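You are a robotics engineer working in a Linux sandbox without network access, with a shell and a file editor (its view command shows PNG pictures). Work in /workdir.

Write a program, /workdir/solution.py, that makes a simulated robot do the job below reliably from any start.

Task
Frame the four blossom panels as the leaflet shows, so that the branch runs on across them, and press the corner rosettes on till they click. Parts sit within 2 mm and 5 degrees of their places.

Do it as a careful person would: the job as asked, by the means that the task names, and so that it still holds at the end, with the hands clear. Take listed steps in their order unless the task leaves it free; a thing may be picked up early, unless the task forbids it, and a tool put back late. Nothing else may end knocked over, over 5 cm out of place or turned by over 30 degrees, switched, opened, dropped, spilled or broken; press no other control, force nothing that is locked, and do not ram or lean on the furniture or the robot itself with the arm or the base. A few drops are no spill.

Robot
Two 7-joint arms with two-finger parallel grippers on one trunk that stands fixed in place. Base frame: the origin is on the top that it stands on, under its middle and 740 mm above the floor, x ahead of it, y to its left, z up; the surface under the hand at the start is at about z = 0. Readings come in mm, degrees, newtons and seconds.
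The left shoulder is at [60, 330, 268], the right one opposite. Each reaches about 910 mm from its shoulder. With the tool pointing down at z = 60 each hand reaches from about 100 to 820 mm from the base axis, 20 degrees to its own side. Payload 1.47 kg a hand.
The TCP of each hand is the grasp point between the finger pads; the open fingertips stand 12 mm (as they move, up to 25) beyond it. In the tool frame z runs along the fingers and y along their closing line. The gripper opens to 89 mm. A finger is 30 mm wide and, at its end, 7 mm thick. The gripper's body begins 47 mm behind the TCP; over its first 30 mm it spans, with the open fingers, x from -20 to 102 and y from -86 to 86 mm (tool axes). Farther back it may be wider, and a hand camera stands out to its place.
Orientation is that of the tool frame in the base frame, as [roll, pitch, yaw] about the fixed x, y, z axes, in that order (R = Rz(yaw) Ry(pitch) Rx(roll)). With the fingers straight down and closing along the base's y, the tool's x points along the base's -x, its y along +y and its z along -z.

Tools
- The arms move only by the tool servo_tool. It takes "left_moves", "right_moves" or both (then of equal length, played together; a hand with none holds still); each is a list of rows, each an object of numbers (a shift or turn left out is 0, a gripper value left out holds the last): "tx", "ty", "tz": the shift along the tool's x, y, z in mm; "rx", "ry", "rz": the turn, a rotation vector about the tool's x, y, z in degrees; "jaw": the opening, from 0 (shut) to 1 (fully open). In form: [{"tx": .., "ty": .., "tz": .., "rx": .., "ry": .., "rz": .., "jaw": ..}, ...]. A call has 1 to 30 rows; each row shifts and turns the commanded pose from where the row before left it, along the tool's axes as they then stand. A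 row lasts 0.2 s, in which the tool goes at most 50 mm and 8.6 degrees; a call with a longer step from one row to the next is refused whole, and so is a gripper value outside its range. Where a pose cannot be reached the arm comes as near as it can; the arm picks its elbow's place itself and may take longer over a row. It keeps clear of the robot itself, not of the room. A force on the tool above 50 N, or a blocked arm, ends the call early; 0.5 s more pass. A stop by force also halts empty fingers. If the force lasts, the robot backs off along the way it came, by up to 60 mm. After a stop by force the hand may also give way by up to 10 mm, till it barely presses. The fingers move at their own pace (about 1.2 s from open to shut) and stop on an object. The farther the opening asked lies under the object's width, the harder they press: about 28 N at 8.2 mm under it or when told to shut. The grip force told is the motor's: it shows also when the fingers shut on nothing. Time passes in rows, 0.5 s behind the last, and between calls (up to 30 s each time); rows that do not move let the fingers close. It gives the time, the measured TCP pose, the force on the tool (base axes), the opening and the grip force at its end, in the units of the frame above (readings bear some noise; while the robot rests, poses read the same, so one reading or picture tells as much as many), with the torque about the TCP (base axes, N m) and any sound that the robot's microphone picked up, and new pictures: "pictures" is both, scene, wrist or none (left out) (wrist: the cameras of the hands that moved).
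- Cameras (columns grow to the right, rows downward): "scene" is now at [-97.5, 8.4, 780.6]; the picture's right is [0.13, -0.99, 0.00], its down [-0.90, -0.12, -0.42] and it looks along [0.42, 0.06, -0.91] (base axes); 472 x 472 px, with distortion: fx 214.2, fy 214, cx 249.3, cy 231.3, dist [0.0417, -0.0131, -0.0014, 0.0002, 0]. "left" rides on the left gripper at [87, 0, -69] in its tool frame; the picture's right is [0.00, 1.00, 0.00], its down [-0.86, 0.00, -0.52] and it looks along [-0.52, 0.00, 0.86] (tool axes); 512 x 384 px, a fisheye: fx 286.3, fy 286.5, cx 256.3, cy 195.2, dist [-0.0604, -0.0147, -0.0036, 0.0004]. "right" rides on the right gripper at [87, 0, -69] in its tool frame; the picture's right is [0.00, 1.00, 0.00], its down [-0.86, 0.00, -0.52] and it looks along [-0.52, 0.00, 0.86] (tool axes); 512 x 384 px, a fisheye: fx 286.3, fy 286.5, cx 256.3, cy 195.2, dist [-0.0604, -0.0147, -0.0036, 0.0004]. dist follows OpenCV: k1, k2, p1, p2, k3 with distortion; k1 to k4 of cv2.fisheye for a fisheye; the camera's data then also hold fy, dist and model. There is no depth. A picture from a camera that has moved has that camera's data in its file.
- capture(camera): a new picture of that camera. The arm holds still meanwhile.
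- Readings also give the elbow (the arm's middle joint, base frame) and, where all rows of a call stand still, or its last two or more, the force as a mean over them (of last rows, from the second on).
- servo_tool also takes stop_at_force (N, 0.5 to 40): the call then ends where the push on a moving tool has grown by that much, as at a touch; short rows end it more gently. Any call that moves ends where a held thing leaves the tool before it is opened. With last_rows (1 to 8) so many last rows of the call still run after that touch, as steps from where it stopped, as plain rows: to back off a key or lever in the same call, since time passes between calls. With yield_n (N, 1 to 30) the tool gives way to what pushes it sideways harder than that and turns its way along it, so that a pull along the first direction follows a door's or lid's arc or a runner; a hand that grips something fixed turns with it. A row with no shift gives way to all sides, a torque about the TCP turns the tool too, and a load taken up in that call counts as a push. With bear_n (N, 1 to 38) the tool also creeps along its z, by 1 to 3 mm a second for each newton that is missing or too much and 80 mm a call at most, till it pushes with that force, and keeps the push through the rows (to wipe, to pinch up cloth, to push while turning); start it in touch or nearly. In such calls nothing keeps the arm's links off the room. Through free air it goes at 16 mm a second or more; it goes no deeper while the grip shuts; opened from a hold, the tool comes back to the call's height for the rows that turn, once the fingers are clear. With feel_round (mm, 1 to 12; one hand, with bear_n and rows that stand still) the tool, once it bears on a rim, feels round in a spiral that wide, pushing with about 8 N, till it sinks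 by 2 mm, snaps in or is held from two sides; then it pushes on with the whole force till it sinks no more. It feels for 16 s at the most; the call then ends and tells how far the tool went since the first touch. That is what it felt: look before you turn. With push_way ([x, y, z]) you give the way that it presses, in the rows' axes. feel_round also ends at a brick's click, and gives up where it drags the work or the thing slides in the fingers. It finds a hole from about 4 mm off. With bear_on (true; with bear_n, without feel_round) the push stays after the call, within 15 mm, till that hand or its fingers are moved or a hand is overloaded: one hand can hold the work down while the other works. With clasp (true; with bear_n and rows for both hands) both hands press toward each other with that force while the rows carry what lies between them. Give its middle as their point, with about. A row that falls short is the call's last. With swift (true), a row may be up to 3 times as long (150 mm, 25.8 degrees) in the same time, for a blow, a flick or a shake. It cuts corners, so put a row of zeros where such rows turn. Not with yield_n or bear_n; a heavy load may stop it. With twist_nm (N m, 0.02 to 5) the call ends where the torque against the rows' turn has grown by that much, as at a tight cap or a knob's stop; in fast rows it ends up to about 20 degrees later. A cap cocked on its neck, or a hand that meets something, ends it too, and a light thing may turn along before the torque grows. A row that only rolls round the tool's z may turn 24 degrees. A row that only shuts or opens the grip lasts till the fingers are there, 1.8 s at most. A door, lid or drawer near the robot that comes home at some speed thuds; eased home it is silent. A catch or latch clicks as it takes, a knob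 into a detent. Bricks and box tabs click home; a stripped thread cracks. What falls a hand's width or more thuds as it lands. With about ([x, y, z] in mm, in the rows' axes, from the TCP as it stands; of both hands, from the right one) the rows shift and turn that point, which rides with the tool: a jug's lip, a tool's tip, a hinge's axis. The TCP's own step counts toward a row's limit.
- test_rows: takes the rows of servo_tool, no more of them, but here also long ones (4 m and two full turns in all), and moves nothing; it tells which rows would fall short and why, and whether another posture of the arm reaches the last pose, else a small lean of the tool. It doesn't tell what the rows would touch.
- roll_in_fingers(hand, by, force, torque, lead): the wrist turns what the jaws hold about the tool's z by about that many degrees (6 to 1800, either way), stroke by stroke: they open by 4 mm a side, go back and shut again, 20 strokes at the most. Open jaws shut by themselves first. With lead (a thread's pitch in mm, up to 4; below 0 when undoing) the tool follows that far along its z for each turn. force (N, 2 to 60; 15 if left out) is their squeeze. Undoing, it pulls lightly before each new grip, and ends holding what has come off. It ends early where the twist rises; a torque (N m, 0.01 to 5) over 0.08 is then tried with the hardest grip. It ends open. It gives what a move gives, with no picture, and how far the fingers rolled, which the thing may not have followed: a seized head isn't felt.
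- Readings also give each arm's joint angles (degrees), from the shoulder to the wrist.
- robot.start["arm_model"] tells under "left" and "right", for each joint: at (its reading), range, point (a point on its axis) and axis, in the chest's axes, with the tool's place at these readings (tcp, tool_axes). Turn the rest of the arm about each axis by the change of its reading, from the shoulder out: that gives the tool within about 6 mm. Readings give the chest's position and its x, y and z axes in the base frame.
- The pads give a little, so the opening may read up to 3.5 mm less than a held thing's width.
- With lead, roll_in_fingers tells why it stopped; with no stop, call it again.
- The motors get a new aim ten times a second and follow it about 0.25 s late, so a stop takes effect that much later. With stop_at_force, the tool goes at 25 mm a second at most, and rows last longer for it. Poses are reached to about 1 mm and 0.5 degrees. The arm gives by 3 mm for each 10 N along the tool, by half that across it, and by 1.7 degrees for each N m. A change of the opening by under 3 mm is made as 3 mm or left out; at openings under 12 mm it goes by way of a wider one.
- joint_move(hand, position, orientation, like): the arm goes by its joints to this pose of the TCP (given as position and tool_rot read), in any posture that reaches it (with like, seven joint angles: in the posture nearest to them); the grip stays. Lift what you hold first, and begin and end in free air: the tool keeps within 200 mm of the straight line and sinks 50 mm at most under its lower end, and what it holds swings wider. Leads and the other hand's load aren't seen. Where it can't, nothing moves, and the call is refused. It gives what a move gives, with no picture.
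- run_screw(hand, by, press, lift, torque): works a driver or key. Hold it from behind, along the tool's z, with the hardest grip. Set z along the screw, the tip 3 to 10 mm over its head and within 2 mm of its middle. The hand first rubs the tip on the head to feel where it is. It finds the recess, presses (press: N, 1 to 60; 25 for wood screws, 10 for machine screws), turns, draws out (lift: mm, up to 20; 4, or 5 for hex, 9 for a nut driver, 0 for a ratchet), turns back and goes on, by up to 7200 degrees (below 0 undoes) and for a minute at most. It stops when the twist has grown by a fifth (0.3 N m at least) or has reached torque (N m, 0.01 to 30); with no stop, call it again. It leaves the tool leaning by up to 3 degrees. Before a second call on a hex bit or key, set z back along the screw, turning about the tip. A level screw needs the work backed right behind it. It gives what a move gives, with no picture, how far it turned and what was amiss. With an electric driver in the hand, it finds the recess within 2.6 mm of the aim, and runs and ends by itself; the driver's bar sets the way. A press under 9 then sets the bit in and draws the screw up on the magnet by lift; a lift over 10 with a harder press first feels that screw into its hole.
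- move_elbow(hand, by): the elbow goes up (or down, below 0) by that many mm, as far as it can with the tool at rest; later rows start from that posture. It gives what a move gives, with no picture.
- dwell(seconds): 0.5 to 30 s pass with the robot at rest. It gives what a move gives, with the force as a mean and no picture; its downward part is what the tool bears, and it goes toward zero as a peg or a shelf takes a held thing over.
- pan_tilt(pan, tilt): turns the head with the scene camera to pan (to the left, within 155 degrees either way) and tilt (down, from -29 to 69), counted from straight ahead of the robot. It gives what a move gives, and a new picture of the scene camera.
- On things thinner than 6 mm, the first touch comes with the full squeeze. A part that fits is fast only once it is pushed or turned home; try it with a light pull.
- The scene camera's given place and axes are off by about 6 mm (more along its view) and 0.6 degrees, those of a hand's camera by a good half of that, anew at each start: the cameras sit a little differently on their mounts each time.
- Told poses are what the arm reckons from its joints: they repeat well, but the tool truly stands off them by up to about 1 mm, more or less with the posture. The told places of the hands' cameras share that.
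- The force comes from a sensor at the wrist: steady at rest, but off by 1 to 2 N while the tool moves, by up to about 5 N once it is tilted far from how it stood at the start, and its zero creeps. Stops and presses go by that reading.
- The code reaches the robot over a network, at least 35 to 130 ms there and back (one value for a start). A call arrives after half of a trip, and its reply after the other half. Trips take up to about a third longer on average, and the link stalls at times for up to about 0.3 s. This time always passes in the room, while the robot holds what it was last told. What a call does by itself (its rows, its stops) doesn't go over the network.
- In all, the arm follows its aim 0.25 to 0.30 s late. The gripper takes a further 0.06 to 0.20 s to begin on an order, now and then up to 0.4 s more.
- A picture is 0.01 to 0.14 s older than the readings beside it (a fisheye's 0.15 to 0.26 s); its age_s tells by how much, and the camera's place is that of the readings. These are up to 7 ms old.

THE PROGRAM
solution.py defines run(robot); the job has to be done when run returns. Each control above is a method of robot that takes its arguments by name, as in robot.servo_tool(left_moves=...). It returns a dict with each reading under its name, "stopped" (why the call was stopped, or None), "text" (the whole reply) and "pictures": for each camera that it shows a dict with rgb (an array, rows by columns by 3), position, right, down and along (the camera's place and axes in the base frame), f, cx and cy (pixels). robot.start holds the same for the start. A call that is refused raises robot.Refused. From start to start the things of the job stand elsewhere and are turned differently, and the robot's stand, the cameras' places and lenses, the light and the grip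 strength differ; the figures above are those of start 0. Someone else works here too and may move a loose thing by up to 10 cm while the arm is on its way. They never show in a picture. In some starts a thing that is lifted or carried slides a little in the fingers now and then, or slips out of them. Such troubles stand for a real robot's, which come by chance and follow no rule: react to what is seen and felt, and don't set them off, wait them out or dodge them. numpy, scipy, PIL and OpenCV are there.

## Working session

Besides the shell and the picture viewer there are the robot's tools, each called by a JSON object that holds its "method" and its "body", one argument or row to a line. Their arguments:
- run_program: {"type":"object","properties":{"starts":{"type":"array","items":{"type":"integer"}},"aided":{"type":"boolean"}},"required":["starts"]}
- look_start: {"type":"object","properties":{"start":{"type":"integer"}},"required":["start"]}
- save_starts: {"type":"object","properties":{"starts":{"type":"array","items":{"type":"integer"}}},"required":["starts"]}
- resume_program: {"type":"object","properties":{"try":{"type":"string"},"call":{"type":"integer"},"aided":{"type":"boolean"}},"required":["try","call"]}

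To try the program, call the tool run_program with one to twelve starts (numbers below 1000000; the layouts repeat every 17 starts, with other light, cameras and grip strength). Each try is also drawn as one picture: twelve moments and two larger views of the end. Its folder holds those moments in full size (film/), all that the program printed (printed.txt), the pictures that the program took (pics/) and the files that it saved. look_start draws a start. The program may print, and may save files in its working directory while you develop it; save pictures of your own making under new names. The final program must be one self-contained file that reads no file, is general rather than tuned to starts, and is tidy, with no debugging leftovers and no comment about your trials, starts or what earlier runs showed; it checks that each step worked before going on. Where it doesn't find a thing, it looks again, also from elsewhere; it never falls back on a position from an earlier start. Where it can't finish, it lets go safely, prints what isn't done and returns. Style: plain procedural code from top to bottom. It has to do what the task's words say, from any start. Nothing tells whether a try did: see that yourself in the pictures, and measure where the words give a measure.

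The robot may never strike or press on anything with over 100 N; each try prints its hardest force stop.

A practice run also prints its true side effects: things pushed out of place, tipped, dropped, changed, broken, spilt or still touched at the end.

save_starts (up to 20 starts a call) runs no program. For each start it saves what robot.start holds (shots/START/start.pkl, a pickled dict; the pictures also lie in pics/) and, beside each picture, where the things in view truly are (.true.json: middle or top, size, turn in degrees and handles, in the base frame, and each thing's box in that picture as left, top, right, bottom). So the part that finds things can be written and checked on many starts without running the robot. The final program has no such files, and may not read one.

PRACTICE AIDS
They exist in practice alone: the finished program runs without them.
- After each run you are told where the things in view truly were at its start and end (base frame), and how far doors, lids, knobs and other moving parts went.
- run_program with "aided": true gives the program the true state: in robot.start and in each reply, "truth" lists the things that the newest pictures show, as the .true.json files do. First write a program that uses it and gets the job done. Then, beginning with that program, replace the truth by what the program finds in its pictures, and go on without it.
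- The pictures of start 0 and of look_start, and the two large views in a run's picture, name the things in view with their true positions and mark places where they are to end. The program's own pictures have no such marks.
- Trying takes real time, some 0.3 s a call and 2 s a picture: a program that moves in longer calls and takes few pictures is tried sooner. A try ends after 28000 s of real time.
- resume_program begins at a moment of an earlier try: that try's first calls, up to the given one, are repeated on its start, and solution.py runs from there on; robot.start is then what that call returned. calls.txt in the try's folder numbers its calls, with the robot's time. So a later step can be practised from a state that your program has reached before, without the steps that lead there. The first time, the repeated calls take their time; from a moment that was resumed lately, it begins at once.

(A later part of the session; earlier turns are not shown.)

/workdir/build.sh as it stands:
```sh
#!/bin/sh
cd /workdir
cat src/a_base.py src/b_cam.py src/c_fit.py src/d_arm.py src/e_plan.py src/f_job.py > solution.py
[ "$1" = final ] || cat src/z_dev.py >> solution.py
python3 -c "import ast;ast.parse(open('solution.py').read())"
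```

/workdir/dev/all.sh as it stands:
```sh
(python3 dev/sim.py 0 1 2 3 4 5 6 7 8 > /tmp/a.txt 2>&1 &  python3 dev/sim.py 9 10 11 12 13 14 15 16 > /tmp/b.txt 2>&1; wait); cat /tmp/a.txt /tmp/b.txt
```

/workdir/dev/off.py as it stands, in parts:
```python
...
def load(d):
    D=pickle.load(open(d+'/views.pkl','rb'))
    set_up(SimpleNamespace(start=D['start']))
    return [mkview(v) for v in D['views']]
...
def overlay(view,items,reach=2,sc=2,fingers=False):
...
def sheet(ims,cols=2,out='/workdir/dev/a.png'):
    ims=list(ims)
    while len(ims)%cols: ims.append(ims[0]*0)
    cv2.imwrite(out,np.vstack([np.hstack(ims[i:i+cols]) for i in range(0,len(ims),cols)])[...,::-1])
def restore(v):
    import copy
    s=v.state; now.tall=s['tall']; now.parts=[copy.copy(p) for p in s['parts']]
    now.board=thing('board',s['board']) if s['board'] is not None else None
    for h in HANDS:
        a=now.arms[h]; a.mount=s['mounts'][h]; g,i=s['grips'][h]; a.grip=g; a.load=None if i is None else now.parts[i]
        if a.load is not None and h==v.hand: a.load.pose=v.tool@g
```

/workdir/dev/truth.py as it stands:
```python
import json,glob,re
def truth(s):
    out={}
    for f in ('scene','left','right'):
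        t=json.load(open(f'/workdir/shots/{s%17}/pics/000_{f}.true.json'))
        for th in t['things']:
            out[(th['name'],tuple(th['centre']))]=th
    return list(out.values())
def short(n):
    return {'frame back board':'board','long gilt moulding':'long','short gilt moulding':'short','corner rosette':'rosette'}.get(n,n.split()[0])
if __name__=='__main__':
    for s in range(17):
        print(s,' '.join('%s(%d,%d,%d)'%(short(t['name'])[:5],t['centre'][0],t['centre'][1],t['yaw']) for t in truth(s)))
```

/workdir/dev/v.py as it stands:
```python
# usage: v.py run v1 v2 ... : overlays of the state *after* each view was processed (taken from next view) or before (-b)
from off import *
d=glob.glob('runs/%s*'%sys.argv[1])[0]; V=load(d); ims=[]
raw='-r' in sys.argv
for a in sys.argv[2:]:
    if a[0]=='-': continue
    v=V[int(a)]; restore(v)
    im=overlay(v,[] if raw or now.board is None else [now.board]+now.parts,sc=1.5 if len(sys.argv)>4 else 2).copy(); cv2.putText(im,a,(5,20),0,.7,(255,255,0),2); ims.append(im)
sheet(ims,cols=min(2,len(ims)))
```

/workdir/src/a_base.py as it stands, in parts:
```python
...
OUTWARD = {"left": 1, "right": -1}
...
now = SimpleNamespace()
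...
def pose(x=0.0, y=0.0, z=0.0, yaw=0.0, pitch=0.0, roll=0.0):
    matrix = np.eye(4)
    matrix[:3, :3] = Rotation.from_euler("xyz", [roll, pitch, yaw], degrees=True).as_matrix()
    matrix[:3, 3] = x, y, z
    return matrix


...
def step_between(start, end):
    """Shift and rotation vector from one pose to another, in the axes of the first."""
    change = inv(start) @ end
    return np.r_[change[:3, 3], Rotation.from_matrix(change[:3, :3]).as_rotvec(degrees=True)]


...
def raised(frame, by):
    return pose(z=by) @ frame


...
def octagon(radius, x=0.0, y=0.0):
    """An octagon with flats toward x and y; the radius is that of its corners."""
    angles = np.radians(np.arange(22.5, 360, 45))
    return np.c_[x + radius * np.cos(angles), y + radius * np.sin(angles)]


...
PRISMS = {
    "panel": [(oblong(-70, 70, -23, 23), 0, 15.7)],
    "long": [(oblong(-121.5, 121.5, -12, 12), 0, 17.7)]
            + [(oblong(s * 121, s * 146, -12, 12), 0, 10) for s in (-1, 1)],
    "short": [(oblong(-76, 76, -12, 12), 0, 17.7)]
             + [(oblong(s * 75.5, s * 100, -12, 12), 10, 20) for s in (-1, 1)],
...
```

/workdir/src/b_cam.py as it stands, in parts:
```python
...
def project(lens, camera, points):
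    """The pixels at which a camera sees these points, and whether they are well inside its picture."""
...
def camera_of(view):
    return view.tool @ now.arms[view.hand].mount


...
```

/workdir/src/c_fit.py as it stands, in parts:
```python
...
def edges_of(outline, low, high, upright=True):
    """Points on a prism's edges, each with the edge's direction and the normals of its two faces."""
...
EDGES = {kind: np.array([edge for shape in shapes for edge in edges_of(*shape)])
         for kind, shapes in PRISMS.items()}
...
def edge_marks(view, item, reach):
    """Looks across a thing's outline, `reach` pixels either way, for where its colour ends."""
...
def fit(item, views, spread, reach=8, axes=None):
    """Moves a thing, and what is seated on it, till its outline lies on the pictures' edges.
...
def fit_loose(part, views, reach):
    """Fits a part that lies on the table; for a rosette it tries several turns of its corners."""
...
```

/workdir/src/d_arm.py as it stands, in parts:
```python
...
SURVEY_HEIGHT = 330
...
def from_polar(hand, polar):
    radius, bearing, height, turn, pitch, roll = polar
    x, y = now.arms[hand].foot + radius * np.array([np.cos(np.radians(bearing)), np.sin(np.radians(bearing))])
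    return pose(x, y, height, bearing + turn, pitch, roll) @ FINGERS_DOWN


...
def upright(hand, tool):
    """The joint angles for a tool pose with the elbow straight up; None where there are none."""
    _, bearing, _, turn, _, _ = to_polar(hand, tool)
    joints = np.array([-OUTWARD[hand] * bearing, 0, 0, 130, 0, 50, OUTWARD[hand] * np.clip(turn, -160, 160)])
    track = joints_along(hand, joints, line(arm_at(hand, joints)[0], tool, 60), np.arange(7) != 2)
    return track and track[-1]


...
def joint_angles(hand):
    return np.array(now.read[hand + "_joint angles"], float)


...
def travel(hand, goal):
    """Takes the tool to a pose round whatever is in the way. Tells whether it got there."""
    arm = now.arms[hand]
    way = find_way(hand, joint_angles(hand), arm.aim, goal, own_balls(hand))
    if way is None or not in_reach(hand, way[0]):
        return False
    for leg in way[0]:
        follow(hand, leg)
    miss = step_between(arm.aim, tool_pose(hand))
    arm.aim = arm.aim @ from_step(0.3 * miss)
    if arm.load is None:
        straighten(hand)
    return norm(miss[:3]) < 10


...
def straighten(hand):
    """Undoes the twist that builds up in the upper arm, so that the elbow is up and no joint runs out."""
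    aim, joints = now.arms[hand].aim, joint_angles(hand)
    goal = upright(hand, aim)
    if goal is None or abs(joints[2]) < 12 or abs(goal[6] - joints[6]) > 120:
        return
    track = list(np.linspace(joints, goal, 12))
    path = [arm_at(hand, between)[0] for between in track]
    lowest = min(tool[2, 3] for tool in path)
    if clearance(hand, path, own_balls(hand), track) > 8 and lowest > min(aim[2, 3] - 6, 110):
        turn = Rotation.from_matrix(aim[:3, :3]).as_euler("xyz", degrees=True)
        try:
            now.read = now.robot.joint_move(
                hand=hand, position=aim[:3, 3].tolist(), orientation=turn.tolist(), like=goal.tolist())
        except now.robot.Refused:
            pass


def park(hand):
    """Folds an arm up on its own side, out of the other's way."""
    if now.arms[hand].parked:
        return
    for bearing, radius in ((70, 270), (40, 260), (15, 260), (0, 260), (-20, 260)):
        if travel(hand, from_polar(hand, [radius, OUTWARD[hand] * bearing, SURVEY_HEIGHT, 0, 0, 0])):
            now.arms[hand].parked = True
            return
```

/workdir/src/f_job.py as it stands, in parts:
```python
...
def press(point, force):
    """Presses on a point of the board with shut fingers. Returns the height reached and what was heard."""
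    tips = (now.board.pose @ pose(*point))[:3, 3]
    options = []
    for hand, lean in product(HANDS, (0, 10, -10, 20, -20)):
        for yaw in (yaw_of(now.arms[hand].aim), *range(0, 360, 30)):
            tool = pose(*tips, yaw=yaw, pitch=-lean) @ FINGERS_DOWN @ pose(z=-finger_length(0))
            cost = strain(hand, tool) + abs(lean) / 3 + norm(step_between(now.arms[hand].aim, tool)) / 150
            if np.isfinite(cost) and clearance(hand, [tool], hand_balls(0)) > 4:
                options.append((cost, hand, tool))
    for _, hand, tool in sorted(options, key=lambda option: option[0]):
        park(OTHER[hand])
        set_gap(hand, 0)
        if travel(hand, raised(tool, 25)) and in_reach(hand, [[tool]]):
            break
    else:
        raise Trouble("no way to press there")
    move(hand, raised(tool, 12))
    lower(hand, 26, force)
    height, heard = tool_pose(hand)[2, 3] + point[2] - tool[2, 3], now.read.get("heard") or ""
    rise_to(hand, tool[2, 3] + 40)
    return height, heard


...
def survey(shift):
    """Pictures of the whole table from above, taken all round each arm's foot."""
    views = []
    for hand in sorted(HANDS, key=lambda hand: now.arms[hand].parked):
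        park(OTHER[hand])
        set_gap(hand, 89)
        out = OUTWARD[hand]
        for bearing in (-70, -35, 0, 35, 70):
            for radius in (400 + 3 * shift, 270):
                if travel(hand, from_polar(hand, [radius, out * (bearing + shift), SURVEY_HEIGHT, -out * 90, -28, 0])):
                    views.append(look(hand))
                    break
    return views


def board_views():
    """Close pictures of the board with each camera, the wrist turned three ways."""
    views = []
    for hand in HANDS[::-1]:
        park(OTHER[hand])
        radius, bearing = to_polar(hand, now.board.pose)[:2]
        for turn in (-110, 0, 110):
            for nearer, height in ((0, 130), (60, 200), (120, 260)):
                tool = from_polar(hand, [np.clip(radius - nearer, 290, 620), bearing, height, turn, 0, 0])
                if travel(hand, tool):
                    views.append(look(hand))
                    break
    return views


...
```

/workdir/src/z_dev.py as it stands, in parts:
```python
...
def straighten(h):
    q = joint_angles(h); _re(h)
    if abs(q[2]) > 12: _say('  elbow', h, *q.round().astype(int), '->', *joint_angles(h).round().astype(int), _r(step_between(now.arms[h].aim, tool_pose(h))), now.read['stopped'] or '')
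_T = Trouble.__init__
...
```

```bash
cd /workdir && python3 - <<'EOF'
s=open('src/d_arm.py').read()
s=s.replace('''    if arm.load is None:
        straighten(hand)
    return norm''','''    return norm''')
s=s.replace('''def park(hand):''','''def roam(hand, goal):
    """Travels with an empty hand, and untwists the arm at both ends of the way."""
    straighten(hand)
    arrived = travel(hand, goal)
    straighten(hand)
    return arrived


def park(hand):''')
s=s.replace("if travel(hand, from_polar(hand, [radius, OUTWARD[hand] * bearing, SURVEY_HEIGHT, 0, 0, 0])):","if roam(hand, from_polar(hand, [radius, OUTWARD[hand] * bearing, SURVEY_HEIGHT, 0, 0, 0])):")
s=s.replace('''    aim, joints = now.arms[hand].aim, joint_angles(hand)
    goal = upright(hand, aim)
    if goal is None or abs(joints[2]) < 12 or abs(goal[6] - joints[6]) > 120:''','''    aim, joints = now.arms[hand].aim, joint_angles(hand)
    goal = upright(hand, aim) if abs(joints[2]) > 20 else None
    if goal is None or abs(goal[6] - joints[6]) > 120:''')
open('src/d_arm.py','w').write(s)
s=open('src/f_job.py').read()
s=s.replace("if travel(hand, raised(tool, 25)) and in_reach","if roam(hand, raised(tool, 25)) and in_reach")
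s=s.replace("if travel(hand, from_polar(hand, [radius, out *","if roam(hand, from_polar(hand, [radius, out *").replace("                if travel(hand, tool):","                if roam(hand, tool):")
open('src/f_job.py','w').write(s)
s=open('src/z_dev.py').read()
s=s.replace("if abs(q[2]) > 12","if abs(q[2]) > 20")
open('src/z_dev.py','w').write(s)
EOF
./build.sh final; sh dev/all.sh | grep -E "cpu|relay|Error"; ./build.sh
```

```text
0 (10, 6) cpu 11 sim 449 bad 0 
1 (10, 5) cpu 3 sim 476 bad 0 
2 (10, 6) cpu 8 sim 451 bad 0 
3 (10, 6) cpu 2 sim 456 bad 0 
4 (10, 6) cpu 7 sim 491 bad 0 
     rosette [ 135. -412.] right 39 [ 114.  -45.   31. -118.  -42.] [429. -52.  31.  37. -42.] relay
5 (10, 5) cpu 7 sim 468 bad 0 
6 (10, 5) cpu 7 sim 489 bad 0 
7 (10, 6) cpu 3 sim 480 bad 0 
8 (10, 6) cpu 3 sim 514 bad 0 
     pink [109. -14.] right 61 [373.  79.  32. -11.  12.] [344.  70.  32.  19.  12.] relay
9 (9, 5) cpu 1 sim 120 bad 0 FAIL Trouble("no way to the panel's seat")
10 (7, 6) cpu 11 sim 441 bad 0 
11 (10, 6) cpu 8 sim 529 bad 0 
     short [139. 351.] left 39 [ 102.   38.   40. -131.  -42.] [404.   5.  40.  55. -42.] relay
12 (10, 5) cpu 3 sim 442 bad 0 
13 (10, 6) cpu 2 sim 470 bad 0 
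14 (7, 6) cpu 13 sim 404 bad 0 FAIL Trouble('no rosette found that a hand can take')
15 (10, 6) cpu 2 sim 448 bad 0 
16 (10, 6) cpu 3 sim 491 bad 0 
     red [ 616. -153.] left 61 [684. -44.  34.  33. -30.] [619. -52.  34. -38. -30.] relay
```

{"method": "run_program", "body": {
  "starts": [3],
  "aided": true
}}

```text
start 3: the program ran to its end; ended at 614 s after 412 calls; force stops 0; side effects: none; picture: runs/015_start3/film.png
truly, at the start (base frame, mm): frame back board middle [331.0, -13.0, 20.0], turned -14.0 degrees; white blossom panel middle [477.0, -487.0, 9.0], turned -111.0 degrees; pink blossom panel middle [250.0, -224.0, 9.0], turned -62.0 degrees; red blossom panel middle [425.0, -218.0, 9.0], turned 87.0 degrees; blue blossom panel middle [526.0, -329.0, 9.0], turned 129.0 degrees; long gilt moulding middle [341.0, 179.0, 10.0], turned -3.0 degrees; short gilt moulding middle [385.0, 464.0, 10.0], turned -17.0 degrees; long gilt moulding middle [297.0, 254.0, 10.0], turned 8.0 degrees; short gilt moulding middle [394.0, 349.0, 10.0], turned 8.0 degrees; corner rosette middle [282.0, -312.0, 8.0], turned -149.0 degrees; corner rosette middle [408.0, -291.0, 8.0], turned 89.0 degrees; corner rosette middle [600.0, -229.0, 8.0], turned -73.0 degrees; corner rosette middle [349.0, -346.0, 8.0], turned -58.0 degrees; leaflet middle [663.0, 58.0, 133.0], turned -90.0 degrees
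truly, at the end (base frame, mm): frame back board middle [331.0, -13.0, 20.0], turned -14.0 degrees; white blossom panel middle [241.0, 10.0, 18.0], turned -14.0 degrees; pink blossom panel middle [302.0, -5.0, 18.0], turned -13.0 degrees; red blossom panel middle [361.0, -20.0, 18.0], turned -14.0 degrees; blue blossom panel middle [422.0, -37.0, 18.0], turned -14.0 degrees; long gilt moulding middle [311.0, -99.0, 22.0], turned -14.0 degrees; short gilt moulding middle [201.0, 19.0, 22.0], turned -104.0 degrees; long gilt moulding middle [353.0, 73.0, 22.0], turned 166.0 degrees; short gilt moulding middle [462.0, -44.0, 22.0], turned -104.0 degrees; corner rosette middle [282.0, -312.0, 8.0], turned -149.0 degrees; corner rosette middle [408.0, -291.0, 8.0], turned 89.0 degrees; corner rosette middle [576.0, -251.0, 8.0], turned -67.0 degrees; corner rosette middle [349.0, -346.0, 8.0], turned -58.0 degrees
Trouble: the rosette does not sit in the fingers as it should
^
  File "solution.py", line 1134, in take
    see_held(hand, 10)
    ~~~~~~~~^^^^^^^^^^
  File "solution.py", line 1099, in see_held
    raise Trouble(f"the {part.kind} does not sit in the fingers as it should")
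<run_path>.Trouble: the rosette does not sit in the fingers as it should

During handling of the above exception, another exception occurred:

Traceback (most recent call last):
  File "solution.py", line 1410, in run
    try: _run(robot)
         ~~~~^^^^^^^
  File "solution.py", line 1363, in run
    find_board(views)
    ~~~~~~~~~~^^^^^^^
  File "solution.py", line 515, in find_board
    raise Trouble("the board is not to be seen")
<run_path>.Trouble: the board is not to be seen

  614 v76 END cpu 17 {'panel': 4, 'long': 2, 'short': 2, 'rosette': 0}
```

```bash
cd /workdir; cut -c1-200 runs/015_start3/log.txt | grep -v -E "fit (white|red|pink|blue|board|long|short) q(0.[7-9]|1)|name|lower 40" | grep -E "elbow|v[4-9][0-9]|no travel" | head -70; python3 dev/v.py 015 64 65 66
```

```text
    5 v-1   elbow right 90 -43 -53 117 -33 91 -135 -> 14 -19 0 120 0 80 -166 [0.4, -0.0, 0.6, 0.0, 0.1, 0.2] 
   27 v2   elbow left -13 -15 -34 116 20 82 -104 -> -49 -12 -2 116 27 85 -110 [-0.3, 0.2, -0.3, 0.2, -0.0, 0.1] 
   32 v3   elbow left -63 -13 -21 116 23 84 -107 -> -80 -12 -5 116 26 85 -109 [-0.2, 0.1, 0.4, -0.0, 0.0, -0.0] 
   37 v4   elbow left -104 -46 22 134 16 89 -19 -> -68 -41 -1 135 -1 86 1 [0.1, 0.1, 0.4, -0.1, 0.1, -0.1] 
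   46 v4   elbow right 30 -13 21 115 31 88 -113 -> 53 -12 1 115 27 85 -110 [0.2, 0.1, 0.0, -0.0, -0.1, 0.2] 
   56 v6   elbow right 19 -14 -30 116 21 82 -104 -> -16 -12 0 116 27 85 -110 [0.0, -0.3, 0.4, 0.0, -0.0, -0.1] 
   63 v8   elbow right -45 -15 -35 116 19 82 -103 -> -82 -12 -4 116 26 85 -110 [-0.0, -0.1, 0.1, -0.1, 0.1, 0.1] 
   83 v9   elbow right -45 -52 84 131 57 71 69 -> 44 -1 4 136 0 46 110 [0.5, 0.1, 0.1, -0.2, 0.0, -0.1] 
  103 v12   elbow right -32 -47 -24 135 -17 90 21 -> -68 -41 -1 135 -1 86 1 [0.4, -0.5, -0.5, 0.0, 0.1, -0.1] 
  114 v12   elbow left 12 3 39 131 -3 46 -108 -> 50 3 1 131 0 46 -110 [0.2, -0.1, -0.0, 0.1, 0.1, -0.0] 
  165 v21   elbow left 23 8 25 131 -5 42 -53 -> 42 7 5 131 -1 42 -56 [0.4, -0.1, -0.4, 0.0, -0.0, 0.2] 
  206 v27   elbow left -27 -49 -27 134 -20 91 24 -> -68 -41 -1 135 -1 86 1 [0.3, -0.3, -0.1, 0.1, 0.0, 0.1] 
  248 v33   elbow right -1 -16 63 147 21 42 -31 -> 59 -8 2 148 1 40 -15 [-0.1, -0.8, 0.4, -0.0, -0.0, 0.0] 
  318 v43   line_up [-0.45, -0.59, -0.23, -0.1, -0.31, 0.19]
  322 v43   lower 18.5 False [358.7, -110.0, 61.1] F [-0.4, 0.7, -0.6] 
  324 v43   lower 7.5 False [358.7, -110.9, 53.9] F [-0.5, 1.8, -0.4] 
  325 v44   off_seat long [0.4, 8.8] [0.0, -0.1, 7.3, 0.2, 0.6, -0.2]
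  329 v45   off_seat long [1.1, 0.5] [0.3, 0.4, 0.1, -0.0, -0.2, -0.2]
  332 v45   elbow right 62 -10 -26 146 -6 43 55 -> 36 -9 0 147 0 43 50 [-0.2, 0.2, 0.3, 0.0, -0.1, 0.0] 
  338 v45   lower 26.0 True [358.5, -110.8, 55.2] F [-0.5, 0.7, 0.1] 
  340 v45   press (np.float64(30.23263810590138), '')
  340 v45 DONE long
  340 v45 PLAN long [297.0, 254.0] ('direct', 0.6, 'right', 'gap', 39, 'shift', 50.0, 'pick', [607.0, 72.0, 37.0, 116.0, 0.0], 'put', [519.0, 49.0, 49.0, -62.0, -0.0])
  368 v48    fit board q0.56 [-0.2, 0.5, 0.1, 0.0, -0.0, -0.3]
  370 v49    fit board q0.63 [-0.2, -0.3, 0.1, 0.0, -0.1, 0.0]
  375 v49   line_up [-0.18, 0.3, 0.06, -0.05, -0.07, 0.2]
  378 v49   lower 18.5 False [401.3, 61.0, 60.1] F [-1.1, -2.2, 0.2] 
  381 v49   lower 6.2 False [401.2, 61.6, 53.5] F [-1.0, -3.3, 0.7] 
  382 v50   off_seat long [0.4, 7.9] [0.1, 0.2, 6.7, 0.3, -0.5, -0.1]
  386 v51   off_seat long [1.0, 0.5] [-0.2, 0.9, 0.1, -0.0, 0.1, 0.0]
  394 v51   lower 26.0 True [400.9, 63.0, 55.1] F [-0.4, 0.6, 0.7] 
  395 v51   press (np.float64(30.346211699962694), '')
  395 v51 DONE long
  406 v51   elbow right -9 -57 -35 133 -29 98 36 -> -68 -41 -1 135 -1 86 1 [0.2, -0.1, 0.2, 0.1, -0.0, -0.1] 
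  406 v51 PLAN short [385.0, 463.0] ('direct', 0.6, 'left', 'gap', 39, 'shift', 8.0, 'pick', [358.0, 21.0, 36.0, -39.0, 0.0], 'put', [347.0, -66.0, 48.0, -37.0, 0.0])
  435 v55   line_up [-0.38, 0.01, 0.64, 0.19, 0.1, -0.25]
  437 v55   lower 8.5 False [199.2, 10.6, 59.7] F [0.4, 0.2, -0.3] 
  439 v55   lower 6.6 False [198.5, 10.5, 53.8] F [3.4, -0.1, 0.6] 
  440 v56   off_seat short [0.7, 6.7] [0.6, -0.4, 6.6, 0.3, -0.0, -0.1]
  444 v57   off_seat short [0.5, 0.4] [0.4, -0.3, 0.2, -0.0, 0.2, 0.1]
  447 v57   elbow left 17 -21 50 150 23 45 -55 -> 65 -14 2 151 1 42 -38 [0.0, 0.1, -0.0, 0.2, 0.2, 0.0] 
  454 v57   lower 26.0 True [198.2, 10.8, 55.9] F [0.4, 0.0, 0.7] 
  455 v57   press (np.float64(31.57174887343068), '')
  455 v57 DONE short
  455 v57 PLAN short [394.0, 349.0] ('direct', 0.1, 'left', 'gap', 39, 'shift', 8.0, 'pick', [342.0, 3.0, 36.0, 5.0, 0.0], 'put', [554.0, -44.0, 48.0, -60.0, -0.0])
  486 v61   line_up [0.05, -0.14, -0.13, -0.19, -0.04, -0.16]
  488 v61   lower 8.5 False [459.9, -52.0, 60.3] F [0.3, -1.0, 0.1] 
  490 v61   lower 6.2 False [460.3, -52.3, 53.9] F [-2.5, 0.7, 1.3] 
  491 v62   off_seat short [1.3, 6.3] [0.1, 0.3, 6.1, 0.1, -0.1, -0.5]
  495 v63   off_seat short [0.9, 0.3] [0.4, -0.5, 0.1, 0.0, 0.1, -0.2]
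  504 v63   lower 26.0 True [462.1, -52.8, 56.1] F [0.2, 0.4, 1.1] 
  505 v63   press (np.float64(31.345155806303694), '')
  505 v63 DONE short
  515 v63   elbow left -24 -50 -28 134 -22 92 26 -> -68 -41 -1 135 -1 86 1 [0.0, 0.6, -0.2, 0.1, -0.0, 0.2] 
  515 v63 PLAN rosette [601.0, -229.0] ('direct', 0.5, 'right', 'gap', 39, 'shift', 0.0, 'pick', [550.0, 11.0, 27.0, -4.0, -0.0], 'put', [463.0, 70.0, 60.0, -15.0, 0.0])
  525 v64    fit rosette q0.69 [-1.1, -1.8, 0.4, -0.0, 0.0, -12.8]
  525 v64    fit rosette q0.69 [-1.5, -1.5, 0.4, -0.0, 0.0, 16.5]
  525 v64    fit rosette q0.69 [-0.6, -2.0, 0.4, -0.0, 0.0, 1.8]
  525 v64   elbow right -20 30 35 107 -23 49 19 -> -20 30 35 107 -23 49 19 [0.3, -1.1, -0.2, -0.1, 0.1, 0.1] 
  525 v64 PLAN rosette [599.0, -229.0] ('direct', 0.0, 'right', 'gap', 39, 'shift', 0.0, 'pick', [549.0, 11.0, 28.0, -17.0, 0.0], 'put', [463.0, 70.0, 60.0, -15.0, 0.0])
  529 v65    fit rosette q1.00 [0.2, 0.6, 0.4, -0.0, 0.0, 0.0]
  529 v65    fit rosette q1.00 [0.3, 0.6, 0.4, -0.0, 0.0, -14.6]
  529 v65    fit rosette q1.00 [-0.0, 0.6, 0.4, -0.0, 0.0, 15.0]
  539 v66    fit rosette q0.00 [0.3, 1.2, 1.6, -1.3, 0.0, -0.0]
  539 v66    fit rosette q0.00 [0.3, 1.2, 1.6, -1.3, 0.0, -0.0]
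  539 v66 TROUBLE the rosette does not sit in the fingers as it should
  548 v66   lower 29.0 True [575.8, -250.2, 28.1] F [-0.3, 0.9, 0.1] 
  554 v66   elbow right -24 23 35 115 -18 48 21 -> -24 23 35 115 -18 48 21 [-0.1, 0.4, 0.2, -0.1, 0.1, 0.1] 
  562 v66   elbow right -1 -8 41 109 32 87 -113 -> 43 -6 1 109 27 84 -109 [-0.1, -0.0, 0.1, -0.0, -0.1, -0.0] 
  570 v68   elbow right 7 -6 -32 109 24 83 -106 -> -18 -5 -8 109 27 84 -108 [-0.5, -0.3, 0.5, 0.0, 0.0, 0.2] 
```

```bash
cd /workdir && cat > dev/t3.py <<'EOF'
from off import *
V=load(glob.glob('runs/015*')[0]); ims=[]
for i in (64,65,66):
    v=V[i]; restore(v)
    p=min([p for p in now.parts if p.kind=='rosette'],key=lambda p:norm(p.pose[:3,3]-v.tool[:3,3]))
    if i<66: fit_loose(p,[v],10)
    sc=6; im=overlay(v,[p],reach=3,sc=sc,fingers=(i==66))
    u=project(v.lens,camera_of(v),p.pose[:3,3]+[0,0,7])[0]; x,y=int((511-u[0])*sc),int((383-u[1])*sc)
    ims.append(im[y-300:y+300,x-300:x+300])
sheet(ims,3)
EOF
python3 dev/t3.py
```

```text
(no output)
```

View /workdir/dev/a.png

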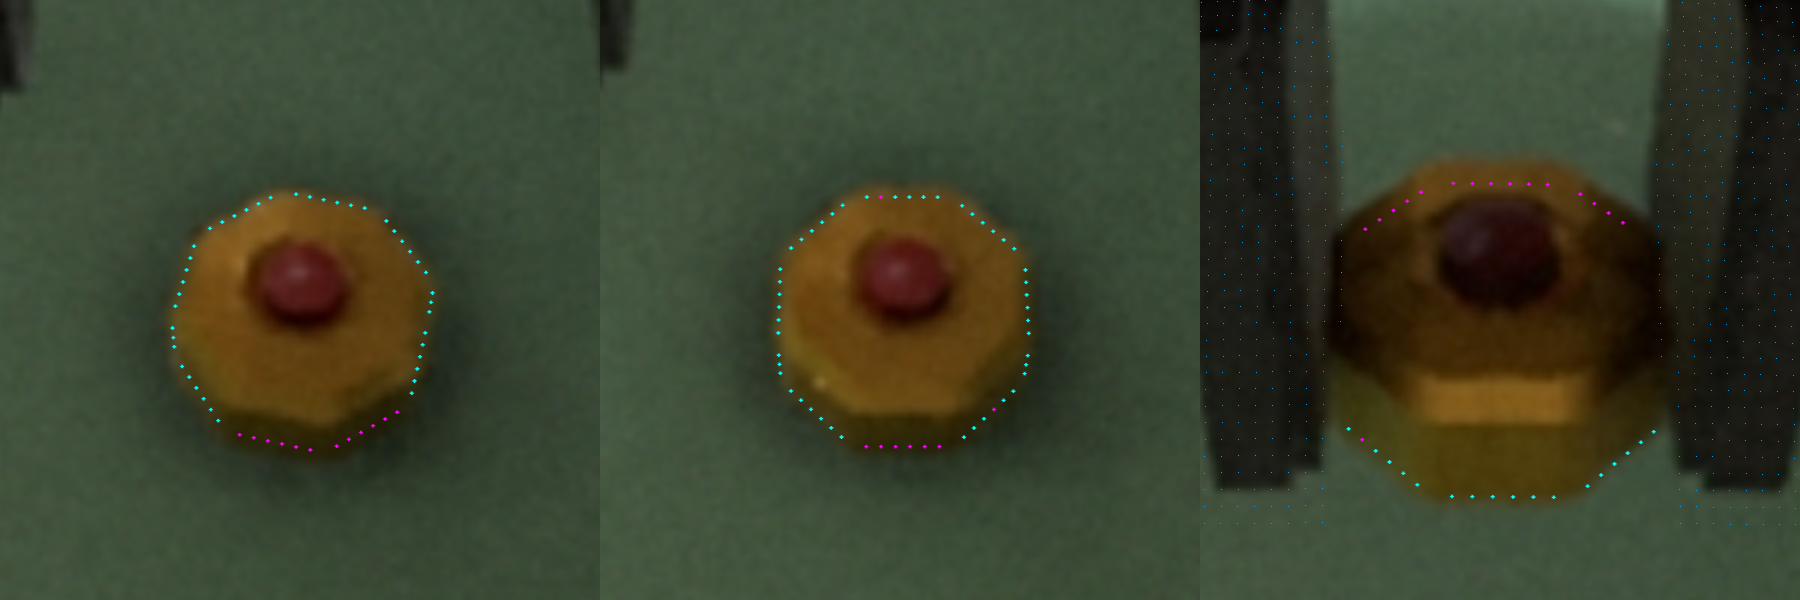

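```bash
cd /workdir && cat > dev/t3.py <<'EOF'
from off import *
V=load(glob.glob('runs/015*')[0])
for R1,z1,R2,z2 in [(13,7.5,11.3,7.6)]+[(R1,8,R2,z2) for R1 in (13,13.4) for R2 in (10.5,11.5,12.3) for z2 in (10,11,12)]:
    PRISMS['rosette'][:]=[(octagon(R1),0,z1),(octagon(R2),z1-.5,z2)]
    EDGES['rosette']=np.array([e for s in PRISMS['rosette'] for e in edges_of(*s)])
    out='%s '%((R1,z1,R2,z2),)
    for i in (64,65,66):
        v=V[i]; restore(v)
        p=min([p for p in now.parts if p.kind=='rosette'],key=lambda p:norm(p.pose[:3,3]-v.tool[:3,3])); p0=p.pose
        if i<66: fit_loose(p,[v],10)
        else: fit(p,[v],np.array([3,1,.3,.1,.1,.3]),8)
        m=edge_marks(v,p,4); out+='| rms %.2f mean %.2f %s '%(np.sqrt(np.mean(m.shift**2)),m.shift.mean(),(p.pose[:3,3] if i<66 else step_between(p0,p.pose)[:3]).round(1))
    print(out)
EOF
python3 dev/t3.py
```

```text
(13, 7.5, 11.3, 7.6) | rms 1.77 mean 1.32 [ 599.1 -228.5    0.5] | rms 1.76 mean 1.30 [ 599.3 -228.6    0.8] | rms 2.93 mean 2.34 [ 0.2 -2.1  0.2] 
(13, 8, 10.5, 10) | rms 1.39 mean 0.93 [ 599.5 -228.5    0.5] | rms 1.16 mean 0.74 [ 599.9 -228.7    0.9] | rms 2.31 mean 1.49 [ 0.2 -1.8  0.2] 
(13, 8, 10.5, 11) | rms 1.20 mean 0.75 [ 599.4 -228.5    0.5] | rms 0.91 mean 0.51 [ 599.5 -228.6    0.9] | rms 1.96 mean 1.15 [ 0.3 -1.5  0.1] 
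(13, 8, 10.5, 12) | rms 1.07 mean 0.62 [ 599.6 -228.4    0.6] | rms 1.06 mean 0.56 [ 599.7 -228.6    0.9] | rms 1.66 mean 1.21 [0.4 0.4 0.1] 
(13, 8, 11.5, 10) | rms 1.19 mean 0.75 [ 599.5 -228.5    0.6] | rms 1.16 mean 0.70 [ 599.6 -228.6    0.9] | rms 1.87 mean 1.17 [ 0.3 -1.4  0.1] 
(13, 8, 11.5, 11) | rms 1.06 mean 0.65 [ 599.8 -228.4    0.6] | rms 1.02 mean 0.60 [ 600.  -228.6    1. ] | rms 1.60 mean 1.17 [0.4 0.3 0.2] 
(13, 8, 11.5, 12) | rms 1.02 mean 0.60 [ 600.4 -228.3    0.5] | rms 1.02 mean 0.55 [ 600.4 -228.7    0.8] | rms 1.39 mean 0.42 [ 0.4  0.4 -0.2] 
(13, 8, 12.3, 10) | rms 0.70 mean 0.42 [ 600.1 -228.4    0.7] | rms 0.67 mean 0.38 [ 600.3 -228.7    1.1] | rms 1.41 mean 1.13 [0.3 0.1 0.2] 
(13, 8, 12.3, 11) | rms 0.78 mean 0.39 [ 600.6 -228.4    0.5] | rms 0.76 mean 0.32 [ 600.6 -228.7    0.8] | rms 1.36 mean 0.54 [ 0.4  0.4 -0.1] 
(13, 8, 12.3, 12) | rms 0.94 mean 0.29 [ 600.6 -228.4    0.1] | rms 0.92 mean 0.22 [ 600.7 -228.8    0.5] | rms 1.20 mean -0.88 [ 0.4  0.4 -0.1] 
(13.4, 8, 10.5, 10) | rms 1.25 mean 0.49 [ 599.8 -228.3    0.2] | rms 1.25 mean 0.39 [ 599.9 -228.5    0.4] | rms 1.62 mean 1.20 [-0.  -1.3  0.2] 
(13.4, 8, 10.5, 11) | rms 0.84 mean 0.28 [ 599.6 -228.4    0.2] | rms 0.87 mean 0.19 [ 599.7 -228.5    0.5] | rms 1.08 mean 0.81 [ 0.2 -0.9  0.2] 
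(13.4, 8, 10.5, 12) | rms 0.72 mean 0.16 [ 599.6 -228.4    0.2] | rms 0.62 mean -0.00 [ 599.6 -228.5    0.5] | rms 0.99 mean 0.60 [ 0.4 -0.   0.1] 
(13.4, 8, 11.5, 10) | rms 1.12 mean 0.51 [ 599.6 -228.3    0.3] | rms 1.16 mean 0.44 [ 599.8 -228.4    0.7] | rms 1.17 mean 0.80 [ 0.3 -1.1  0.2] 
(13.4, 8, 11.5, 11) | rms 1.00 mean 0.37 [ 599.8 -228.3    0.3] | rms 1.07 mean 0.28 [ 599.9 -228.4    0.6] | rms 0.97 mean 0.59 [ 0.4 -0.   0.1] 
(13.4, 8, 11.5, 12) | rms 0.97 mean 0.28 [ 600.  -228.3    0.2] | rms 1.06 mean 0.20 [ 600.1 -228.4    0.4] | rms 1.00 mean -0.13 [ 0.4 -0.  -0.1] 
(13.4, 8, 12.3, 10) | rms 0.59 mean 0.13 [ 600.  -228.4    0.4] | rms 0.68 mean 0.07 [ 600.  -228.5    0.6] | rms 0.87 mean 0.61 [ 0.4 -0.1  0.2] 
(13.4, 8, 12.3, 11) | rms 0.67 mean 0.06 [ 600.1 -228.4    0.1] | rms 0.70 mean -0.03 [ 600.2 -228.5    0.3] | rms 1.24 mean 0.30 [ 0.4 -0.  -0.1] 
(13.4, 8, 12.3, 12) | rms 0.84 mean -0.15 [ 600.1 -228.3    0. ] | rms 0.84 mean -0.23 [ 600.1 -228.6    0.4] | rms 1.70 mean -1.20 [ 0.4 -0.  -0. ] 
```

```bash
cd /workdir && ls && wc -l src/*.py
```

```text
build.sh
dev
pics
runs
shots
solution.py
src
start0
  143 src/a_base.py
   73 src/b_cam.py
  333 src/c_fit.py
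  326 src/d_arm.py
  179 src/e_plan.py
  312 src/f_job.py
   35 src/t_survey.py
   48 src/z_dev.py
 1449 total
```

```bash
cd /workdir && cat src/a_base.py src/b_cam.py
```

```text
"""Frames the four blossom panels: panels, long mouldings, short mouldings, rosettes.

Lengths are in mm and angles in degrees. A pose is a 4 x 4 matrix. A part's own frame has its
origin in the middle of its underside and x along its length.
"""
from itertools import product
from types import SimpleNamespace

import cv2
import numpy as np
from numpy.linalg import inv, norm
from scipy.ndimage import gaussian_filter1d, map_coordinates
from scipy.spatial.transform import Rotation

HANDS = ("left", "right")
OTHER = {"left": "right", "right": "left"}
OUTWARD = {"left": 1, "right": -1}

# What the program knows at present: the last readings, the arms and the things on the table.
now = SimpleNamespace()


class Trouble(Exception):
    """A step did not work out."""


# ---------------------------------------------------------------- poses and solids

def pose(x=0.0, y=0.0, z=0.0, yaw=0.0, pitch=0.0, roll=0.0):
    matrix = np.eye(4)
    matrix[:3, :3] = Rotation.from_euler("xyz", [roll, pitch, yaw], degrees=True).as_matrix()
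    matrix[:3, 3] = x, y, z
    return matrix


def from_step(step):
    """The pose for a shift and a rotation vector."""
    matrix = np.eye(4)
    matrix[:3, :3] = cv2.Rodrigues(np.radians(step[3:6]))[0]
    matrix[:3, 3] = step[:3]
    return matrix


def step_between(start, end):
    """Shift and rotation vector from one pose to another, in the axes of the first."""
    change = inv(start) @ end
    return np.r_[change[:3, 3], Rotation.from_matrix(change[:3, :3]).as_rotvec(degrees=True)]


def carried(frame, points):
    return np.asarray(points, float) @ frame[:3, :3].T + frame[:3, 3]


def raised(frame, by):
    return pose(z=by) @ frame


def yaw_of(frame):
    return np.degrees(np.arctan2(frame[1, 0], frame[0, 0]))


def wrapped(angle):
    return (angle + 180) % 360 - 180


def unit(vectors):
    return vectors / (norm(vectors, axis=-1, keepdims=True) + 1e-12)


def prism(outline, low, high):
    """An upright convex prism, as ten planes (outward normal and offset), some of them repeated."""
    outline = np.asarray(outline, float)
    along = unit(np.roll(outline, -1, 0) - outline)
    normals = np.c_[along[:, 1], -along[:, 0]]
    sides = np.c_[normals, np.zeros(len(outline)), -(normals * outline).sum(1)]
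    return np.resize(np.vstack([sides, [0, 0, 1, -high], [0, 0, -1, low]]), (10, 4))


def oblong(x0, x1, y0, y1):
    (x0, x1), (y0, y1) = sorted((x0, x1)), sorted((y0, y1))
    return [(x0, y0), (x1, y0), (x1, y1), (x0, y1)]


def octagon(radius, x=0.0, y=0.0):
    """An octagon with flats toward x and y; the radius is that of its corners."""
    angles = np.radians(np.arange(22.5, 360, 45))
    return np.c_[x + radius * np.cos(angles), y + radius * np.sin(angles)]


def solids_at(frame, prisms):
    return np.array([prism(*shape) for shape in prisms]) @ inv(frame)


def distance_to(solids, points):
    """Roughly how far each point is from the nearest solid; never more than it truly is."""
    return (np.tensordot(points, solids[..., :3], (-1, -1)) + solids[..., 3]).max(-1).min(-1)


def ray_lengths(solids, eye, rays):
    """How far each ray goes till it meets each solid (infinite where it misses)."""
    rate = np.tensordot(rays, solids[..., :3], (-1, -1)) + 1e-12
    reach = -(solids[..., :3] @ eye + solids[..., 3]) / rate
    enter = np.where(rate < 0, reach, 0).max(-1)
    leave = np.where(rate > 0, reach, np.inf).min(-1)
    return np.where(enter < leave, enter, np.inf)


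# ---------------------------------------------------------------- the kit

POCKET = (46.6, 140.6)
POCKET_X = (-93, -31, 31, 93)
POCKET_FLOOR, BOARD_TOP, FRAME_TOP, PEG_TOP, ROSETTE_TOP = 9, 12, 32, 40, 47
PEG_X, PEG_Y = 134, 88
CORNERS = list(product((-PEG_X, PEG_X), (-PEG_Y, PEG_Y)))

# The leaflet's picture: the panels from left to right, with the middles of their blossoms.
BLOSSOMS = {
    "white": [(54, -12), (15.5, 3)],
    "pink": [(33, -8), (0.5, 10), (-58, -8)],
    "red": [(62, 8), (44, -10), (-19, 7), (-44, -10)],
    "blue": [(39, 9), (-7, -8), (-27, 11), (-48, -8), (-67, 8)],
}

# Each kind of thing as prisms (outline, low, high), and its length and width.
PRISMS = {
    "panel": [(oblong(-70, 70, -23, 23), 0, 15.7)],
    "long": [(oblong(-121.5, 121.5, -12, 12), 0, 17.7)]
            + [(oblong(s * 121, s * 146, -12, 12), 0, 10) for s in (-1, 1)],
    "short": [(oblong(-76, 76, -12, 12), 0, 17.7)]
             + [(oblong(s * 75.5, s * 100, -12, 12), 10, 20) for s in (-1, 1)],
    "rosette": [(octagon(13), 0, 7.5), (octagon(5), 7, 14)],
    "board": [(oblong(-146, 146, -100, 100), 0, POCKET_FLOOR)]
             + [(oblong(-146, 146, s * 71.5, s * 100), 8, BOARD_TOP) for s in (-1, 1)]
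             + [(oblong(s * 117.5, s * 146, -99, 99), 8, BOARD_TOP) for s in (-1, 1)]
             + [(oblong(x - 6.5, x + 6.5, -99, 99), 8, BOARD_TOP) for x in (-62, 0, 62)],
}
PEGS = [(octagon(4.5, x, y), BOARD_TOP, PEG_TOP) for x, y in CORNERS]
SIZE = {"panel": (140, 46), "long": (292, 24), "short": (200, 24), "rosette": (24, 24),
        "board": (292, 200), "leaflet": (420, 193)}
LEAFLET_HEIGHT = 265

# The parts in the leaflet's order, and how many there are of each.
COUNT = {"panel": 4, "long": 2, "short": 2, "rosette": 4}


# ---------------------------------------------------------------- cameras

CAMERA_MOUNT = pose(87, 0, -69, yaw=90, roll=-31.17)


def project(lens, camera, points):
    """The pixels at which a camera sees these points, and whether they are well inside its picture."""
    local = (points - camera[:3, 3]) @ camera[:3, :3]
    sideways = norm(local[..., :2], axis=-1) + 1e-9
    angle = np.arctan2(sideways, local[..., 2])
    if lens["model"] == "fisheye":
        radius = angle * np.polyval([*lens["dist"][3::-1], 1], angle ** 2)
    else:
        slope = np.tan(np.minimum(angle, 1.0))
        radius = slope * np.polyval([lens["dist"][4], lens["dist"][1], lens["dist"][0], 1], slope ** 2)
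    pixels = local[..., :2] * (radius / sideways)[..., None] * [lens["f"], lens["fy"]] + [lens["cx"], lens["cy"]]
    size = np.array(lens["rgb"].shape[1::-1])
    return pixels, (angle < 0.98) & (pixels > 4).all(-1) & (pixels < size - 5).all(-1)


def sample(image, pixels):
    """An image's channels at these pixels."""
    at = [pixels[..., 1], pixels[..., 0]]
    return np.stack([map_coordinates(channel, at, float, order=1, mode="nearest") for channel in np.moveaxis(image, 2, 0)], -1)


def tint_of(rgb):
    """Red and blue against green, as logarithms: a shadow leaves them much as they are."""
    logs = np.log(cv2.GaussianBlur(rgb.astype(np.float32), (0, 0), 0.7) + 6)
    return logs[..., [0, 2]] - logs[..., [1]]


def table_tint(tint):
    greenish = (tint < -0.04).all(-1)
    return np.median(tint[greenish], axis=0)


def colours(tint, table):
    """Which pixels are gold and which are the table's green."""
    red, blue = np.moveaxis(tint - table, -1, 0)
    return (red > 0.2) & (blue < -0.22), (abs(red) < 0.14) & (abs(blue) < 0.2)


def look(hand):
    """A picture from a hand's camera, taken at rest, with the pose of the tool."""
    servo(hand, [{}], pictures="wrist")
    lens = now.read["pictures"][hand]
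    tint = tint_of(lens["rgb"])
    if now.arms[hand].table_tint is None:
        now.arms[hand].table_tint = table_tint(tint)
    return SimpleNamespace(hand=hand, lens=lens, tool=tool_pose(hand), gap=finger_gap(hand), tint=tint)


def camera_of(view):
    return view.tool @ now.arms[view.hand].mount


def find_table(lens):
    """The table's top in a picture of the scene camera: its pose (y toward the wall) and size."""
    camera = np.eye(4)
    camera[:3] = np.transpose([lens[key] for key in ("right", "down", "along", "position")])
    x, y = np.meshgrid(np.arange(-700, 1300, 5.0), np.arange(-1300, 1300, 5.0))
    pixels, seen = project(lens, camera, np.dstack([x, y, 0 * x]))
    tint = tint_of(lens["rgb"])
    green = colours(tint, table_tint(tint))[1] & (tint[..., 0] < -0.02)
    top = cv2.remap(green.astype(np.uint8), pixels.astype(np.float32), None, cv2.INTER_NEAREST) & seen
    count, labels, stats, _ = cv2.connectedComponentsWithStats(cv2.morphologyEx(top, cv2.MORPH_OPEN, np.ones((5, 5))))
    top = np.isin(labels, [i for i in range(1, count) if stats[i, cv2.CC_STAT_AREA] > 400])
    centre, size, yaw = cv2.minAreaRect(np.c_[x[top], y[top]].astype(np.float32))
    yaw = (yaw + 90 * (size[0] < size[1])) % 180 - 180
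    return pose(*centre, yaw=yaw), (max(size), min(size))
```

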